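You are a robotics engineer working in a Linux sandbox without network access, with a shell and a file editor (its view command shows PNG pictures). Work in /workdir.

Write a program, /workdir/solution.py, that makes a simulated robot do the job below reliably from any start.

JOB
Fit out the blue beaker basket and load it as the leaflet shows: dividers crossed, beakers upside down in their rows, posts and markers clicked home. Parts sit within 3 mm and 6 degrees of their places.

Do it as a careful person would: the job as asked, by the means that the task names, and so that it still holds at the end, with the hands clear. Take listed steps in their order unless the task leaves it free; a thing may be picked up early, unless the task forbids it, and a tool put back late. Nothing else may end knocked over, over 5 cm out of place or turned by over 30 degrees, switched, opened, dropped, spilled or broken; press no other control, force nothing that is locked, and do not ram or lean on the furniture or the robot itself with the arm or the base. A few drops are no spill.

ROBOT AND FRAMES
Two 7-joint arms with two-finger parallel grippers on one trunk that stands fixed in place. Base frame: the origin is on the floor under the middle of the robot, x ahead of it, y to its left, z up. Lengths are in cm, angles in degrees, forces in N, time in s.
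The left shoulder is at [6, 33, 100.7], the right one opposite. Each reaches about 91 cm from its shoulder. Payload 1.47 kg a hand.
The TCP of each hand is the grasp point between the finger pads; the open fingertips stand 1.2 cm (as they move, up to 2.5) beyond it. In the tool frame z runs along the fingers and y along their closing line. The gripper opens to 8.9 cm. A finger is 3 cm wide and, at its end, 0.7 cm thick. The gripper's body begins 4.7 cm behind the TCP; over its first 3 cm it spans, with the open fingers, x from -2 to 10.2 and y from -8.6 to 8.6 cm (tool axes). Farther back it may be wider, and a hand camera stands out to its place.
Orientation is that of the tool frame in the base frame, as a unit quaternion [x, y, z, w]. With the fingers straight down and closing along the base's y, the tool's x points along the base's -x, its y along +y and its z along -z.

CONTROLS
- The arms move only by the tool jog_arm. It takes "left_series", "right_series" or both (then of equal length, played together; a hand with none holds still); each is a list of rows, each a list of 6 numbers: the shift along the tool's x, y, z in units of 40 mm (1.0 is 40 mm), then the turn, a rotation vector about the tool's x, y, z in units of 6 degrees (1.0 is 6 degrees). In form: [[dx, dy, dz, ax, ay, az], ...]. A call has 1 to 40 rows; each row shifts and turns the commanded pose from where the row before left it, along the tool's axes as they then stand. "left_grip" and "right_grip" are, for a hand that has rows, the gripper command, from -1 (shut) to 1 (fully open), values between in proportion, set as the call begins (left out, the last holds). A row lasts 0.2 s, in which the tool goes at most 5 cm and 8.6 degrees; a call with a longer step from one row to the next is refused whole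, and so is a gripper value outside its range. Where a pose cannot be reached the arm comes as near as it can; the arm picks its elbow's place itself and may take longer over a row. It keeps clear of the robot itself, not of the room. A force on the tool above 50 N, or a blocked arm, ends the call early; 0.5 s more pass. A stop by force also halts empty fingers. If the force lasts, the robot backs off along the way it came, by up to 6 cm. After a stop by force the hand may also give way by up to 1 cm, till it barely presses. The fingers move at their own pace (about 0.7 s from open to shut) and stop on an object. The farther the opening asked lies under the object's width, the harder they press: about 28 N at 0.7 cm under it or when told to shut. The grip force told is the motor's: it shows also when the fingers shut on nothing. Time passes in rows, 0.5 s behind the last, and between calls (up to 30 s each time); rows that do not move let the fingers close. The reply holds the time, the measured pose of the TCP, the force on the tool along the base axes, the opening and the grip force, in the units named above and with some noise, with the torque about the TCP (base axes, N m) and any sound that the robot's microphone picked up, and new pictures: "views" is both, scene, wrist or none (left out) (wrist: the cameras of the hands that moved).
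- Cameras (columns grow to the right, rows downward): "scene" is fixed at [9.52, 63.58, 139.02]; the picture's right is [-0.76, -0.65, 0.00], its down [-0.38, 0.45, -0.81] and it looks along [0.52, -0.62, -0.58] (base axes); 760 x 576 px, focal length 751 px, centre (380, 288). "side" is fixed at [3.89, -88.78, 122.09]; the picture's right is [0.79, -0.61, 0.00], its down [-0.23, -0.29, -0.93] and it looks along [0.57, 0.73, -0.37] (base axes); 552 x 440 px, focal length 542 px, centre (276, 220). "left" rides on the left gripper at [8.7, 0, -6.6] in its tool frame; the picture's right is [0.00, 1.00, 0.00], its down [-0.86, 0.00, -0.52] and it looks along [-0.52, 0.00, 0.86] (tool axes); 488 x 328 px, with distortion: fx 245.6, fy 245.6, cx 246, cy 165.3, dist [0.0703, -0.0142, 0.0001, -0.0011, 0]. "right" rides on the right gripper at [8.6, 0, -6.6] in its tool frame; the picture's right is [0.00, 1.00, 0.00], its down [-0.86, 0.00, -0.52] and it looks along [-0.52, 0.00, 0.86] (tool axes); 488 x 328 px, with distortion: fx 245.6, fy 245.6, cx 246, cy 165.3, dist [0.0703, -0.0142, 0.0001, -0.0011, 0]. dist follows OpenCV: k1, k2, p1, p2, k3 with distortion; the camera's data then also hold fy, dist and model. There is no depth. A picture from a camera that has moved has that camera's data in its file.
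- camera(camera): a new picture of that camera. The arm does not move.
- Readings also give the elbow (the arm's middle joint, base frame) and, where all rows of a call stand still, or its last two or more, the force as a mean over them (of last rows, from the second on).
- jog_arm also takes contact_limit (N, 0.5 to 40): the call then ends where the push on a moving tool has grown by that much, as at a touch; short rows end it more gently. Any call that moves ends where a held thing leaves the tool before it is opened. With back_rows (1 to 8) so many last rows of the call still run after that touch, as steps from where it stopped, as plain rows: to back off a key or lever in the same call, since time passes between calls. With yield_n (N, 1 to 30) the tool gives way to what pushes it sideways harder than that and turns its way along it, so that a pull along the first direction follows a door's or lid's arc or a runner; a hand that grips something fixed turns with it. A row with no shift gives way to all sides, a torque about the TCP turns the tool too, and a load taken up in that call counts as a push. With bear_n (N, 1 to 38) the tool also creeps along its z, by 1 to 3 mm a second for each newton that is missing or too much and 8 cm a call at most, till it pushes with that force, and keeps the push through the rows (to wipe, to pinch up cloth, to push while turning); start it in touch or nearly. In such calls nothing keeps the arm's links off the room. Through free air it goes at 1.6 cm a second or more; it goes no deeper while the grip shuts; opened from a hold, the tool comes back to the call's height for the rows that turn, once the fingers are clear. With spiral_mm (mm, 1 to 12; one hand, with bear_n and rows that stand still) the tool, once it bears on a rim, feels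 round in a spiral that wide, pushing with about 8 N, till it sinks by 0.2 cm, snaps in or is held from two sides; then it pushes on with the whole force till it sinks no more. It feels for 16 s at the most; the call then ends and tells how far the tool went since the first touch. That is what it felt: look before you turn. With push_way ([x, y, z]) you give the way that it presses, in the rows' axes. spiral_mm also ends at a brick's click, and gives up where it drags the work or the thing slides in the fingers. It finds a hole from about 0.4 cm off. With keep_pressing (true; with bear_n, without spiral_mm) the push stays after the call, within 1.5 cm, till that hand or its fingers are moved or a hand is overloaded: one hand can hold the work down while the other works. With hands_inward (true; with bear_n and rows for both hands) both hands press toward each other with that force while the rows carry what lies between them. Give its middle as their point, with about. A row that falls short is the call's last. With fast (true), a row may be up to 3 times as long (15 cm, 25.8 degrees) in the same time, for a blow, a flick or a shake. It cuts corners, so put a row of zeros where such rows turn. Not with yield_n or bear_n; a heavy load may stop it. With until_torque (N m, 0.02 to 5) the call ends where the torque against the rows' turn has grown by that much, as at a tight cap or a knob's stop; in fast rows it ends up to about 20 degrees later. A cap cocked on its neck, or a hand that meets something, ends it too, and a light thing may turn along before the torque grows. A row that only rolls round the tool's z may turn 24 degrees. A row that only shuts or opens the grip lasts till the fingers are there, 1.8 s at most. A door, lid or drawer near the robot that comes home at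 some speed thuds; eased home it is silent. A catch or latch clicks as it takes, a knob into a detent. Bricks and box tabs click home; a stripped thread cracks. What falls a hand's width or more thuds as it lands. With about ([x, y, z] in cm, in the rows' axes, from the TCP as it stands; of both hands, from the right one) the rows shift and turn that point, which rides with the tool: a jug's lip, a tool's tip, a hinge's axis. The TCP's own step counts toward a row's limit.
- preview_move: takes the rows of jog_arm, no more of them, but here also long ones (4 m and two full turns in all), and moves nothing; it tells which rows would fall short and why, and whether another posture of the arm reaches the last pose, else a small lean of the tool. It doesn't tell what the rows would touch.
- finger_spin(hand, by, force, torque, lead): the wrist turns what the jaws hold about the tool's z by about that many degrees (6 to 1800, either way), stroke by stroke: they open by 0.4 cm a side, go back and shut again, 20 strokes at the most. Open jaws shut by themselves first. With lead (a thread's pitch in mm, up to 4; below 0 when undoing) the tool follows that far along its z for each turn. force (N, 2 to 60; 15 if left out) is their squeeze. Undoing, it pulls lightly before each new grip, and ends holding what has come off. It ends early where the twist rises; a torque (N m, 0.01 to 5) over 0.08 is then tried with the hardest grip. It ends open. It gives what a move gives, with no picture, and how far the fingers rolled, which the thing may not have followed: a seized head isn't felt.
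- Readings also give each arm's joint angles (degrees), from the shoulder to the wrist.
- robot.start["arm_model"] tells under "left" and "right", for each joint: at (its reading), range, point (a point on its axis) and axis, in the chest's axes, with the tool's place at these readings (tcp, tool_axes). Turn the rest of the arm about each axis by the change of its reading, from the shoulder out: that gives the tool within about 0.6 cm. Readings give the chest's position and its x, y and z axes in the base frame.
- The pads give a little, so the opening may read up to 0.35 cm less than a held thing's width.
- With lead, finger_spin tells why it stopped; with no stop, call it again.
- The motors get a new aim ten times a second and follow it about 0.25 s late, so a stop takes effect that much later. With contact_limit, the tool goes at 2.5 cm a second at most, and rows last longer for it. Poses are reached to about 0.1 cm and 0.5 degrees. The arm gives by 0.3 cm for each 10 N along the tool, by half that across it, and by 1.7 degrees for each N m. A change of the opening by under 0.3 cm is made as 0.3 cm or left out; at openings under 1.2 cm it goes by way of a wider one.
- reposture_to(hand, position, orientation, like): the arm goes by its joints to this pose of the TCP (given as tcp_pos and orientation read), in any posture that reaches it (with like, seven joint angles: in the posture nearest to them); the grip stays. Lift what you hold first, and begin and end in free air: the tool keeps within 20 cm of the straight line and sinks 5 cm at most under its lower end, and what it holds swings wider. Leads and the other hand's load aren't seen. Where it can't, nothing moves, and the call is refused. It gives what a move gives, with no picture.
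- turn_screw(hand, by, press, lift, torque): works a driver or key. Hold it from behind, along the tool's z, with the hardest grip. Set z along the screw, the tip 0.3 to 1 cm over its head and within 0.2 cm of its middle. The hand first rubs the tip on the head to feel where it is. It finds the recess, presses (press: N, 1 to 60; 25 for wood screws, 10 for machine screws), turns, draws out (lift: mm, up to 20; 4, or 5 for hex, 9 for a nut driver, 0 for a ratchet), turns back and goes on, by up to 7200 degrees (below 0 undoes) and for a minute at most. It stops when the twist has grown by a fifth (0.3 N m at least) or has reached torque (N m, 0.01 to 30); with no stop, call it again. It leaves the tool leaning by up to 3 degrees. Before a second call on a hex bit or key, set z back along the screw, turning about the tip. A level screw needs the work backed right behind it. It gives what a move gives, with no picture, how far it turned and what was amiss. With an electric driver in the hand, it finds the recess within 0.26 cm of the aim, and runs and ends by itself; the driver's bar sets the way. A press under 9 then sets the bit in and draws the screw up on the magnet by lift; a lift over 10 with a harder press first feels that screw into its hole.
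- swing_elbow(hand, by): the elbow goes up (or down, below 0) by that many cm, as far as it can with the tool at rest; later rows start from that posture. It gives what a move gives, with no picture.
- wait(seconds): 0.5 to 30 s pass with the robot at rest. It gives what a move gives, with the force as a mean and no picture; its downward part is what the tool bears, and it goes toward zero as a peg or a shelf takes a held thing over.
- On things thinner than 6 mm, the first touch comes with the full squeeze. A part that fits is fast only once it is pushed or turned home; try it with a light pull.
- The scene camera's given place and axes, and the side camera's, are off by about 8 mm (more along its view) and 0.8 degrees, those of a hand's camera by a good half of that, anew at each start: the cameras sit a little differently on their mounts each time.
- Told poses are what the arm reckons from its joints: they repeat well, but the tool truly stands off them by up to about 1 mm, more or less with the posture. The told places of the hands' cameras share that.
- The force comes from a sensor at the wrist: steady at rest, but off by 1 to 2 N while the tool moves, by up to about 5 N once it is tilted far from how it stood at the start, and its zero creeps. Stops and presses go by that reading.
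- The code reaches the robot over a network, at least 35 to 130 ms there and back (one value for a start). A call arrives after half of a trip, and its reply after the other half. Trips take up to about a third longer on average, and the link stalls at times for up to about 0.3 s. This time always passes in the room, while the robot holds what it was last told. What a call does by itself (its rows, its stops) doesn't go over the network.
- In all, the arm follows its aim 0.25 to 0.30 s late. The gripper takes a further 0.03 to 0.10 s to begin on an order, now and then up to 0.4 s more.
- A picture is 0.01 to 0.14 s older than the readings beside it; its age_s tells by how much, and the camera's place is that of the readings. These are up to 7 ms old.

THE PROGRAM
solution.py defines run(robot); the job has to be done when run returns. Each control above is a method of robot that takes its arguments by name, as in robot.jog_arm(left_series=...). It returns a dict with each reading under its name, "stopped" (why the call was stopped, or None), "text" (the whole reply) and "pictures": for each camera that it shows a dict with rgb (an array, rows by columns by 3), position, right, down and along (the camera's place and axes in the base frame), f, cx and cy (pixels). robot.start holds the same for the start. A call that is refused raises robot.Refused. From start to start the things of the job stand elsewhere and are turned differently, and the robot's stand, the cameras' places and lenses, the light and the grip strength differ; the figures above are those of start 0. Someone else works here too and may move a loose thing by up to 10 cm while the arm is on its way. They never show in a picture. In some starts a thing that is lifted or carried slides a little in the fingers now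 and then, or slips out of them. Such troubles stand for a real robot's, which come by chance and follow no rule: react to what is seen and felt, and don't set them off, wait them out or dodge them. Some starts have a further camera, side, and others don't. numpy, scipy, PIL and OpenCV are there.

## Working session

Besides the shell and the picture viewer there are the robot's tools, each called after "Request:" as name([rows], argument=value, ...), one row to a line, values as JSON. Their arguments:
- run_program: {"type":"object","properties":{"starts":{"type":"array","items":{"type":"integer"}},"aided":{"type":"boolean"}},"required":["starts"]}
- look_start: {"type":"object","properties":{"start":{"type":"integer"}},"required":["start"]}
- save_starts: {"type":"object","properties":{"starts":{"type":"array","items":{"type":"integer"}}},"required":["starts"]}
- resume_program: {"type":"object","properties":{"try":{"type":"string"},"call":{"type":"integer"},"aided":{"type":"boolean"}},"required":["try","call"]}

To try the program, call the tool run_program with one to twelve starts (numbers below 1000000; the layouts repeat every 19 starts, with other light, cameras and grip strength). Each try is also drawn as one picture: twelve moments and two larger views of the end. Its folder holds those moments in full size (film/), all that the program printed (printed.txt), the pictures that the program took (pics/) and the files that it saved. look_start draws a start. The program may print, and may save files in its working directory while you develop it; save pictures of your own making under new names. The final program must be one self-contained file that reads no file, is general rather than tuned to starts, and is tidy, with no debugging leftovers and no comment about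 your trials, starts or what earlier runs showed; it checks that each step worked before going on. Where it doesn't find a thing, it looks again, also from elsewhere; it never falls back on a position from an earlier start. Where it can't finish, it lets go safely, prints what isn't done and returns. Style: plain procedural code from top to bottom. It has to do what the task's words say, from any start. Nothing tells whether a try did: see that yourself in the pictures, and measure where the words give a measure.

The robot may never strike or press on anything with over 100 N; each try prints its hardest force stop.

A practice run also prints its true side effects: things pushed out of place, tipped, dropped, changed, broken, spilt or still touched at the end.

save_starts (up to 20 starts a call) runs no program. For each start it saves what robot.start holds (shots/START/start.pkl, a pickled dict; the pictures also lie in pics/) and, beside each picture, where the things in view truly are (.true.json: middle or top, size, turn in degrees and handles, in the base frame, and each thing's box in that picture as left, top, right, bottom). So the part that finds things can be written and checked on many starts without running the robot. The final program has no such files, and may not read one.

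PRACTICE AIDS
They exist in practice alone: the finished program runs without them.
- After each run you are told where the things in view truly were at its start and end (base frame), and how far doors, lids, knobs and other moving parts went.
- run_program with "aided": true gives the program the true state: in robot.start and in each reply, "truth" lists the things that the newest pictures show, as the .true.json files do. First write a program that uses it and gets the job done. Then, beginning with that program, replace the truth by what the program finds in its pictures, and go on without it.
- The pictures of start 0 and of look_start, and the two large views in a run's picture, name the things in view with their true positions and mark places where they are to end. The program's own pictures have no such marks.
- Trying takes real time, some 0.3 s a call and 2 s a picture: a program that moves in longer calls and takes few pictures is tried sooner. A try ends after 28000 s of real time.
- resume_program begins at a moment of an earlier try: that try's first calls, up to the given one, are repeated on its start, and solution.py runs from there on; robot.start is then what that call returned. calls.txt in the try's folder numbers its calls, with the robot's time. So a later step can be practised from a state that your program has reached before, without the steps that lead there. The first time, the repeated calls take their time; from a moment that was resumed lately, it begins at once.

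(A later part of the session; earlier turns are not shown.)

```bash
cd /workdir && sed -n 1,520p solution.py
```

```text
"""Fit out the blue beaker basket and load it as its leaflet shows.

Every thing is modelled as a few convex solids. The same solids serve to find a thing (their outline is
fitted to the edges in the hand cameras' pictures) and to keep the hands clear of it. Lengths are in cm,
angles in degrees, and a pose is a 4 x 4 matrix in the robot's base frame.
"""
import functools
import itertools

import cv2
import numpy as np
from scipy.optimize import least_squares
from scipy.spatial import ConvexHull
from scipy.spatial.transform import Rotation

HANDS = ("left", "right")
BEAKERS = ("red beaker", "white beaker", "steel beaker")
DIVIDERS = ("white divider", "yellow divider")
MARKERS = ("orange marker", "green marker")
PARTS = BEAKERS + ("post",) + DIVIDERS[::-1] + MARKERS

# The basket's frame: origin on the table under the middle of the floor grid, studs toward -x.
FLOOR, WALL_TOP, WALL_IN, WALL_OUT = 0.5, 4.52, 12.13, 12.49
GROOVE, CELL, SOCKET, POST_FOOT = 4.0, 8.05, 13.15, 2.0
STUD_X, STUD_Y, TAB_TOP, STUD_TOP = -13.95, 7.0, 3.0, 4.07

HEIGHT = {"red beaker": 9.5, "white beaker": 8.5, "steel beaker": 7.6, "white divider": 5.4,
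          "yellow divider": 5.4, "post": 9.0, "orange marker": 2.2, "green marker": 2.2}
TALLEST = 11.5
GRID_BARS = 24
TABLE_DEPTH, TABLE_LENGTH = 44.0, 102.0

# The arm: from the TCP to the wrist's cross link, that link, and from there to the shoulder when stretched.
HAND_LENGTH, WRIST_LINK, STRETCH = 24.7, 7.6, 64.8
FULL_OPEN = 8.9
MOST_TRIES = 8
NO_WAY, ASKEW = "no clear way within reach", "askew in the fingers"


# ---------------------------------------------------------------- poses

def shift(x=0.0, y=0.0, z=0.0):
    pose = np.eye(4)
    pose[:3, 3] = x, y, z
    return pose


def turn(axis, degrees):
    pose = np.eye(4)
    pose[:3, :3] = Rotation.from_euler(axis, degrees, degrees=True).as_matrix()
    return pose


def nudge(steps):
    """The pose for a shift and a rotation vector, given as six numbers; or many such poses."""
    flat = np.array(steps, float).reshape(-1, 6)
    poses = np.tile(np.eye(4), (len(flat), 1, 1))
    poses[:, :3, :3] = Rotation.from_rotvec(flat[:, 3:], degrees=True).as_matrix()
    poses[:, :3, 3] = flat[:, :3]
    return poses.reshape(np.shape(steps)[:-1] + (4, 4))


def as_step(pose):
    return np.r_[pose[:3, 3], Rotation.from_matrix(pose[:3, :3]).as_rotvec(degrees=True)]


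def inverse(pose):
    return np.linalg.inv(pose)


def apply(pose, points):
    return np.asarray(points) @ pose[:3, :3].T + pose[:3, 3]


def apply_each(poses, points):
    poses = np.asarray(poses)
    return points @ poses[:, :3, :3].transpose(0, 2, 1) + poses[:, None, :3, 3]


def raised(pose, by):
    return shift(z=by) @ pose


def unit(vectors):
    return vectors / (np.linalg.norm(vectors, axis=-1, keepdims=True) + 1e-12)


def heading(pose):
    """The turn of a pose about the vertical, told by its y axis."""
    return np.degrees(np.arctan2(-pose[0, 1], pose[1, 1]))


def lean(pose):
    return np.degrees(np.arccos(np.clip(pose[2, 2], -1, 1)))


def apart(first, second):
    """The angle between some directions and others."""
    return np.degrees(np.arccos(np.clip(np.sum(first * second, -1), -1, 1)))


def pointing(yaw, pitch):
    """Fingers down, closing along y; pitched so that the tips lead and the camera trails; then yawed."""
    return turn("z", yaw) @ turn("y", 180 - pitch)


# ---------------------------------------------------------------- shapes

def solid(corners, spacing=0.4):
    """A convex solid: its face planes, and samples along its edges with the normals of the two faces."""
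    corners = np.asarray(corners, float)
    hull = ConvexHull(corners)
    samples = []
    for face, (triangle, neighbours) in enumerate(zip(hull.simplices, hull.neighbors)):
        for k, other in enumerate(neighbours):
            first, second = hull.equations[face, :3], hull.equations[other, :3]
            if other > face and first @ second < 0.99999:
                a, b = corners[np.delete(triangle, k)]
                length = np.linalg.norm(b - a)
                count = max(1, round(np.linalg.norm((b - a) / spacing)))
                samples += [(a + (i + 0.5) / count * (b - a), (b - a) / length, first, second) for i in range(count)]
    return {"planes": np.unique(hull.equations.round(5), axis=0), "edges": np.array(samples),
            "triangles": corners[hull.simplices], "low": corners.min(0), "high": corners.max(0)}


def box(xs, ys, zs, spacing=0.4):
    return solid(list(itertools.product(xs, ys, zs)), spacing)


def revolved(profile, x=0.0, y=0.0, sides=40, spacing=0.3):
    angles = np.arange(sides) * 2 * np.pi / sides
    return solid([(x + r * np.cos(a), y + r * np.sin(a), z) for r, z in profile for a in angles], spacing)


def basket_shape():
    parts = []
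    for bar in np.arange(-11, 12, 2):
        across, along = (bar - 0.3, bar + 0.3), (-12, 12)
        parts += [box(across, along, (0.08, FLOOR), 2 / 3), box(along, across, (0.08, FLOOR), 2 / 3)]
    for side in (-1, 1):
        across, along = (side * WALL_IN, side * WALL_OUT), (-WALL_OUT, WALL_OUT)
        parts += [box(across, along, (0.1, WALL_TOP)), box(along, across, (0.1, WALL_TOP)),
                  box((-14.97, -WALL_OUT), (side * STUD_Y - 1.1, side * STUD_Y + 1.1), (2.35, TAB_TOP), 0.3),
                  revolved([(0.35, TAB_TOP), (0.35, STUD_TOP)], STUD_X, side * STUD_Y, 8)]
        parts += [revolved([(1.2, 0.1), (1.2, WALL_TOP)], side * SOCKET, y, 24)
                  for y in (-SOCKET, SOCKET)]
    return parts


def divider_shape(slots_up):
    outline = [(12.03, 0), (12.03, 5.0), (11.63, 5.4)]
    return [solid([(side * x, y, z if slots_up else 5.4 - z) for x, z in outline
                   for side in (-1, 1) for y in (-0.15, 0.15)], np.array([0.6, 1.0, 0.15]))]


def prism(section, ys, spacing):
    return solid([(x, y, z) for x, z in section for y in ys], spacing)


# The table's origin is its front left corner, the leaflet's the lower left corner of its page. That of the rack,
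# the tray and the holder lies amid the feet of the parts that wait on them. The wall includes its fittings and,
# left of the table, a door's handle.
LEAFLET_PAGE = [prism(((0, 0), (14.4, 26.7), (14.5, 26.7), (0.1, 0)), (0, -42.4), 1.0)]
SHAPES = {
    "basket": basket_shape(),
    "white divider": divider_shape(True),
    "yellow divider": divider_shape(False),
    "post": [revolved([(0.93, 2.5), (0.93, 8.9), (0.84, 9.0)], sides=24, spacing=0.2),
             revolved([(0.5, 0), (0.67, 0.2), (0.67, 2.5)], sides=24, spacing=0.2)],
    "table": [box((0, TABLE_DEPTH), (-TABLE_LENGTH, 0), (-2.0, 0), 1.5)],
    "wall": [box((TABLE_DEPTH - out, 99), ys, zs, 99) for out, ys, zs in
             ((0.5, (-200, 100), (-99, 36)), (2.5, (-200, 100), (36, 99)), (6, (8, 100), (-99, 99)))],
    "leaflet": [prism(((-0.5, 0), (13.7, 27), (15.6, 27), (1.2, 0)), (0.15, -42.8), 1.0),
                box((0, 18.5), (0, -42.4), (0, 0.2), 1.0)],
    "rack": [box((-7.5, 7.5), (-10, 10), (-0.6, -0.1))]
    + [box((x - 0.55, x + 0.55), (y - 0.6, y + 0.6), (0, 2.0)) for x in (-6, -2, 2, 6) for y in (-8.5, 8.5)],
    "tray": [box((-13.3, 13.3), (-12.3, 12.3), (-0.4, -0.1))]
    + [box((12.9 * side, 13.4 * side), (-12.3, 12.3), (-0.4, 0.8)) for side in (-1, 1)]
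    + [box((-13.3, 13.3), (11.9 * side, 12.4 * side), (-0.4, 0.8)) for side in (-1, 1)],
    "holder": [box((-3, 3), (-15.3, 8.7), (-0.6, -0.1))]
    + [revolved([(1.1, 0), (1.1, 1.8)], 0, y, 12) for y in (-6.3, -2.1, 2.1, 6.3)],
}
for name in BEAKERS:
    SHAPES[name] = [revolved([(3.12, 0), (2.305, HEIGHT[name] - 0.15), (2.18, HEIGHT[name])])]
for name in MARKERS:
    SHAPES[name] = [revolved([(0.93, 0), (0.99, 0.08), (0.99, 2.02), (0.83, 2.2)], sides=24, spacing=0.15)]


def new_thing(kind, pose, shape=None):
    return {"kind": kind, "pose": pose, "shape": shape or SHAPES[kind]}


def without(things, *skip):
    return [thing for thing in things if not any(thing is skipped for skipped in skip)]


def family(kind):
    return kind.split()[-1]


def middle(thing):
    """The middle of a thing, in its own frame."""
    corners = np.array([part[end] for part in thing["shape"] for end in ("low", "high")])
    return (corners.min(0) + corners.max(0)) / 2


def position(thing):
    return apply(thing["pose"], middle(thing))


def upside_down(kind):
    return shift(z=HEIGHT[kind]) @ turn("x", 180)


def fingertips(width):
    """How far the fingertips stand beyond the TCP: the fingers swing forward as they close."""
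    return 1.2 + np.sqrt(5.5 ** 2 - (width / 2 - 0.9) ** 2) - 4.2


@functools.cache
def finger_shape(width):
    tip, pad = fingertips(width), width / 2
    parts = []
    for side in (-1, 1):
        blade = [(1.25, 0, 0), (1.25, 0.7, 0), (1.5, 0, 0.3), (1.5, 0.7, 0.3), (1.5, 0, 4.0), (1.5, 1.1, 4.0)]
        knuckle = [(1.5, 0.2, 4.0), (1.5, 1.6, 3.9), (1.2, 3.1, 5.5), (1.2, 3.2, 6.7), (1.5, 0.5, 5.5)]
        link = [(0.9, 3.2, 5.6), (0.9, 4.2, 7.0), (0.9, 4.0, 9.5), (0.9, 0.8, 7.0)]
        parts += [solid([(k * x, side * (pad + y), tip - z) for x, y, z in corners for k in (-1, 1)])
                  for corners in (blade, knuckle, link)]
    return parts


def palm_shape():
    """The gripper's body, the box on its back, the camera with its bracket, and the wrist."""
    body = [(k * x, side * y, z) for x, y, z in ((2.0, 3.5, -4.7), (3.4, 5.3, -9.0), (3.8, 4.2, -15.0))
            for k in (-1, 1) for side in (-1, 1)]
    mount = shift(8.7, 0, -6.6) @ turn("y", -31)
    camera = apply(mount, list(itertools.product((-1.5, 1.5), (-1.6, 1.6), (-2.2, 0.9))))
    bracket = [(x, y, z + k) for x, z in ((3.0, -11.5), (9.0, -7.8)) for y in (-0.6, 0.6) for k in (-0.6, 0.6)]
    return [solid(body), box((-6.3, -3.0), (-2.2, 2.2), (-12.5, -7.0)), solid(camera), solid(bracket),
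            revolved([(4.6, -15.0), (4.6, -30.0)], sides=12)]


def body_points(thing, count):
    """Some points just under a thing's surface, in its own frame."""
    triangles = np.concatenate([part["triangles"] for part in thing["shape"]])
    chance = np.random.default_rng(0)
    area = np.linalg.norm(np.cross(triangles[:, 1] - triangles[:, 0], triangles[:, 2] - triangles[:, 0]), axis=1)
    chosen = triangles[chance.choice(len(area), count, p=area / area.sum())]
    points = np.einsum("nk,nkj->nj", chance.dirichlet((1, 1, 1), count), chosen)
    return middle(thing) + 0.85 * (points - middle(thing))


def skin(parts, spacing=0.9):
    """Points spread over the surface of some solids, their corners and edges included."""
    points = []
    for a, b, c in np.concatenate([part["triangles"] for part in parts]):
        n = int(np.ceil(max(np.linalg.norm(a - b), np.linalg.norm(b - c), np.linalg.norm(c - a)) / spacing))
        points += [(i * a + j * b + (n - i - j) * c) / n for i in range(n + 1) for j in range(n + 1 - i)]
    points = np.r_[np.concatenate([part["triangles"].reshape(-1, 3) for part in parts]), points]
    return points[np.unique(np.round(points / (0.7 * spacing)), axis=0, return_index=True)[1]]


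PALM = palm_shape()
PALM_SKIN = np.r_[skin(PALM[:4], 1.1), skin(PALM[4:], 2.0)]


@functools.cache
def hand_skin(width):
    return np.r_[skin(finger_shape(width), 0.7), PALM_SKIN]


@functools.cache
def part_skin(kind):
    return skin(SHAPES[kind], 0.6)


def hand_at(pose, width):
    return new_thing("hand", pose, finger_shape(round(width, 1)) + PALM)


def gaps(points, things, far=2.5):
    """For each point, how far it is from the nearest of the things (at most `far`; below 0 inside one)."""
    flat = points.reshape(-1, 3)
    gap = np.full(len(flat), far)
    bounds = flat.min(0, initial=np.inf) - far, flat.max(0, initial=-np.inf) + far
    for thing in things:
        lows, highs = (np.array([part[end] for part in thing["shape"]]) for end in ("low", "high"))
        centre = apply(thing["pose"], (lows.min(0) + highs.max(0)) / 2)
        half = np.abs(thing["pose"][:3, :3]) @ (highs.max(0) - lows.min(0)) / 2
        if (centre + half < bounds[0]).any() or (centre - half > bounds[1]).any():
            continue
        near = np.flatnonzero(flat[:, 2] < centre[2] + half[2] + far)
        for axis in (0, 1):
            near = near[np.abs(flat[near, axis] - centre[axis]) < half[axis] + far]
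        local = (flat[near] - thing["pose"][:3, 3]) @ thing["pose"][:3, :3]
        reached = ((lows - far < local.max(0, initial=-np.inf)) & (highs + far > local.min(0, initial=np.inf))).all(1)
        for part in itertools.compress(thing["shape"], reached):
            close = np.flatnonzero(local[:, 2] < part["high"][2] + far)
            close = close[((local[close] > part["low"] - far) & (local[close] < part["high"] + far)).all(1)]
            if len(close):
                distance = (local[close] @ part["planes"][:, :3].T + part["planes"][:, 3]).max(1)
                gap[near[close]] = np.minimum(gap[near[close]], distance)
    return gap.reshape(points.shape[:-1])


def clearances(poses, points, things, far=2.5):
    """For each pose of a body given by its points, its gap to the things."""
    return gaps(apply_each(poses, points), things, far).min(1)


# ---------------------------------------------------------------- moving the arms

def note(job, reply):
    """Keep a reply's readings and whatever was heard, and let held things follow the hands."""
    job["readings"].update(reply)
    job["heard"] += " " + str(reply.get("heard", ""))
    for hand, thing in job["held"].items():
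        if thing is not None:
            thing["pose"] = tool(job, hand) @ thing["in hand"]
    return reply


def tool(job, hand):
    pose = shift(*job["readings"][hand + "_tcp_pos"])
    pose[:3, :3] = Rotation.from_quat(job["readings"][hand + "_orientation"]).as_matrix()
    return pose


def opening(job, hand):
    return job["readings"][hand + "_width"]


def force(job, hand):
    return np.array(job["readings"][hand + "_ft_force"])


def rows_through(start, poses, step, angle):
    """Rows for jog_arm that lead straight from pose to pose."""
    rows = []
    for goal in poses:
        way = as_step(inverse(start) @ goal)
        count = max(1, int(np.ceil(max(np.linalg.norm(way[:3]) / step, np.linalg.norm(way[3:]) / angle))))
        for k in range(count):
            along = Rotation.from_rotvec(-way[3:] * k / count, degrees=True).apply(way[:3] / count)
            rows.append(np.r_[along / 4, way[3:] / count / 6].tolist())
        start = goal
    return rows


def jog(job, hand, rows, **options):
    return note(job, job["robot"].jog_arm(**{hand + "_series": rows}, **options))


def glide(job, hand, poses, step=3.0, **options):
    """Lead the tool through some poses. Tells why it stopped short, or None."""
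    rows = rows_through(job["aim"][hand], poses, step, 7.0)
    stopped = None
    while rows and not stopped:
        reply = jog(job, hand, rows[:40], **options)
        stopped = reply["stopped"] or ("fell short" if "short" in reply["text"] else None)
        rows = rows[40:]
    job["aim"][hand] = poses[-1]
    miss = as_step(inverse(poses[-1]) @ tool(job, hand))
    off_aim = np.linalg.norm(miss[:3]) > 0.3 or np.linalg.norm(miss[3:]) > 1.2
    if stopped or (off_aim and np.linalg.norm(force(job, hand)) < 4):
        job["aim"][hand] = tool(job, hand)
    return stopped


def set_fingers(job, hand, width):
    jog(job, hand, [[0.0] * 6], **{hand + "_grip": float(np.clip(2 * width / FULL_OPEN - 1, -1, 1))})
    return opening(job, hand)


def in_reach(job, hand, poses):
    """Whether the arm, from its present posture, can follow a path."""
    rows = rows_through(job["aim"][hand], poses, 60.0, 60.0)
    try:
        return "fall short" not in job["robot"].preview_move(**{hand + "_series": rows})["text"]
    except job["robot"].Refused:
        return False


def arm_strain(job, hand, poses):
    """For each pose: how much the arm could still stretch, how far it is from being folded up, the wrist's
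    bearing from the shoulder, and the hand's roll from the stop where its camera faces the shoulder."""
    poses = np.asarray(poses)
    axis = poses[:, :3, 2]
    arm = poses[:, :3, 3] - HAND_LENGTH * axis - job["shoulder"][hand]
    along = (arm * axis).sum(1)
    across = np.linalg.norm(arm - along[:, None] * axis, axis=1)
    span = np.hypot(across - WRIST_LINK, along)
    bearing = np.degrees(np.arctan2(arm[:, 1], arm[:, 0]))
    roll = (np.degrees(np.arctan2(-poses[:, 0, 1], poses[:, 1, 1])) - bearing) % 360
    return STRETCH - span, np.minimum(span - 15, np.hypot(arm[:, 0], arm[:, 1]) - 14), bearing, roll


def arm_cost(job, hand, poses):
    """A penalty for poses near the limits of the arm; infinite beyond them."""
    stretch, fold, _, roll = arm_strain(job, hand, poses)
    to_stop = np.minimum(roll, 360 - roll)
    to_other_arm = np.linalg.norm(np.asarray(poses)[:, :2, 3] - job["shoulder"][other(hand)][:2], axis=1)
    cost = (0.15 * np.maximum(3 - stretch, 0) ** 2 + 0.02 * np.maximum(8 - fold, 0) ** 2
            + 0.004 * np.maximum(25 - to_stop, 0) ** 2 + 0.05 * np.maximum(27 - to_other_arm, 0) ** 2)
    return np.where((stretch < 0.3) | (fold < 0) | (to_stop < 7), np.inf, cost)


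def present_roll(job, hand):
    wrist = job["readings"][hand + "_joint angles"][6]
    guess = 180 + wrist if hand == "left" else 180 - wrist
    roll = arm_strain(job, hand, [job["aim"][hand]])[3][0]
    return roll + 360 * round((guess - roll) / 360)


def keep_over_table(job, hand, path):
    """Draw a path in from the table's front edge, so that what the hand carries would stay on it if it fell."""
    thing, inward = job["held"][hand], job["table"]["pose"][:3, 0]
    insets = (apply_each(path @ thing["in hand"], middle(thing)[None])[:, 0] - job["table"]["pose"][:3, 3]) @ inward
    wanted = min(3.6 + HEIGHT[thing["kind"]] / 2, insets[[0, -1]].max() + 3)
    path[1:-1, :3, 3] += np.outer(np.maximum(wanted - insets, 0), inward)[1:-1]


def keep_within_reach(job, hand, path):
    """Draw a path in toward the shoulder wherever the arm is too short for it."""
    stretch, _, bearing, _ = arm_strain(job, hand, path)
    outward = np.c_[np.cos(np.radians(bearing)), np.sin(np.radians(bearing))]
    path[:, :2, 3] -= np.where(stretch < 0.1, 0.6 - 1.3 * stretch, 0)[:, None] * outward


def slope_is_clear(low, high, points, things):
    """Whether a body has room on the way between two poses, or at least as much as at the lower one."""
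    if np.allclose(low[:2, 3], high[:2, 3]):
        return True
    steps = np.outer(np.linspace(0, 1, 9), np.r_[high[:3, 3] - low[:3, 3], 0, 0, 0])
    room = clearances(nudge(steps) @ low, points, things)
    return room.min() > min(room[0] - 0.05, 1.0)


def routes(job, hand, start, goal, points, things, floor):
    """Ways up, across and down that keep the hand's points clear of the things, the lowest above `floor` and the
    straightest first. The hand rolls the way round that its wrist allows. Each is told by its poses across."""
    _, _, bearing, roll = arm_strain(job, hand, [start, goal])
    spin = roll[1] - present_roll(job, hand) + bearing[1] - bearing[0]
    tilts = [turn("z", -heading(pose)) @ shift(*-pose[:3, 3]) @ pose for pose in (start, goal)]
    tilt = as_step(inverse(tilts[0]) @ tilts[1])
    distance = np.linalg.norm(goal[:2, 3] - start[:2, 3])
    count = int(max(distance / 16, abs(spin) / 50, np.linalg.norm(tilt) / 50)) + 1
    shares = np.linspace(0, 1, 9)
    timings = {0: shares, 2: 1 - (1 - shares) ** 2, 2.1: shares ** 2}
    bow = np.minimum(1, 4 * np.minimum(shares, 1 - shares))
    carrying = job["held"][hand] is not None
    choices = itertools.product(np.arange(0, 24, 1.0), (0, 5, -5, 10, 18), timings)
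    for rise, back, timing in sorted(choices, key=lambda o: o[0] + (1.0 if carrying else 0.5) * abs(o[1]) + o[2]):
        ends = np.array([start[:3, 3], goal[:3, 3]])
        ends[:, 2] = np.maximum(ends[:, 2], floor + rise)
        across = nudge(np.outer(timings[timing], (0, 0, 0, 0, 0, spin))) @ turn("z", heading(start)) @ tilts[0]
        across = across @ nudge(np.outer(timings[timing], tilt))
        across[:, :3, 3] = ends[0] + shares[:, None] * (ends[1] - ends[0]) - np.outer(bow, (back, 0, 0))
        if carrying and distance > 5:
            keep_over_table(job, hand, across)
        keep_within_reach(job, hand, across)
        legs = np.array([as_step(step) for step in inverse(across[:-1]) @ across[1:]])
        between = across[:-1, None] @ nudge(legs[:, None] * np.arange(count)[:, None] / count)
        path = np.r_[between.reshape(-1, 4, 4), across[-1:]]
        stretch, fold = arm_strain(job, hand, path)[:2]
        beyond_reach = min(stretch.min(), fold.min()) < min(0, stretch[0], fold[0])
        if beyond_reach or clearances(path, points[::12], things).min() < 0.2:
            continue
        room, along = clearances(path, points, things), np.linspace(0, 4, len(path))
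        wanted = np.minimum(1.3, np.minimum(room[0] + along, room[-1] + along[::-1]) - 0.05)
        higher = clearances(raised(path[[0, -1]], 1.5), points, things)
        if (room < wanted).any() or (room[[0, -1]] <= np.clip(higher - 0.6, 0.2, 1.2)).any():
            continue
        if slope_is_clear(start, across[0], points, things) and slope_is_clear(goal, across[-1], points, things):
            plain = not back and not timing and distance < 5 and abs(spin) < 25 and np.linalg.norm(tilt) < 25
            yield list(across[::8 if plain else 1])


def load_points(job, hand):
    """The hand's points, with those of what it holds."""
    points = hand_skin(round(opening(job, hand), 1))
    thing = job["held"][hand]
    if thing is not None:
        points = np.r_[points, apply(thing["in hand"], part_skin(thing["kind"]))]
    return points


def obstacles(job, hand):
    """What a hand has to keep clear of."""
    return without(job["things"], job["held"][hand]) + [hand_at(tool(job, other(hand)), opening(job, other(hand)))]


def way_out(job, hand, pose, points, things):
    """Where the hand is close to something, a pose with more room a short straight way off, best of all upward."""
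    room = clearances([pose], points, things)[0]
    if room > 1.3:
        return pose
    angles = np.arange(12) * np.pi / 6
    ways = unit(np.array([(0, 0, 1)] + [(np.cos(angle), np.sin(angle), up) for up in (1, 0) for angle in angles]))
    poses = nudge(np.c_[ways, 0 * ways][:, None] * np.arange(1, 7)[:, None]) @ pose
    rooms = clearances(poses.reshape(-1, 4, 4), points, things, 1.5).reshape(len(ways), -1)
    stretch = arm_strain(job, hand, poses.reshape(-1, 4, 4))[0].reshape(rooms.shape)
    usable = np.minimum.accumulate((rooms > room - 0.05) & (stretch > 0.2), 1)
    rooms = np.maximum.accumulate(np.where(usable, rooms, room), 1)
    best = (rooms.sum(1) + ways[:, 2]).argmax()
    return poses[best, rooms[best].argmax()] if rooms[best].max() > room + 0.2 else pose


def follow(job, hand, legs):
    """Go along the legs of a way through free air. Tells what went wrong, or None."""
    for leg in legs:
        stopped = glide(job, hand, leg)
        if stopped or np.linalg.norm(force(job, hand)) > 15:
            return stopped or "the hand met something"
    return None


def travel(job, hand, goal):
    """Take the hand to a pose by a clear way: above everything if it is empty, and low if it carries something,
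```

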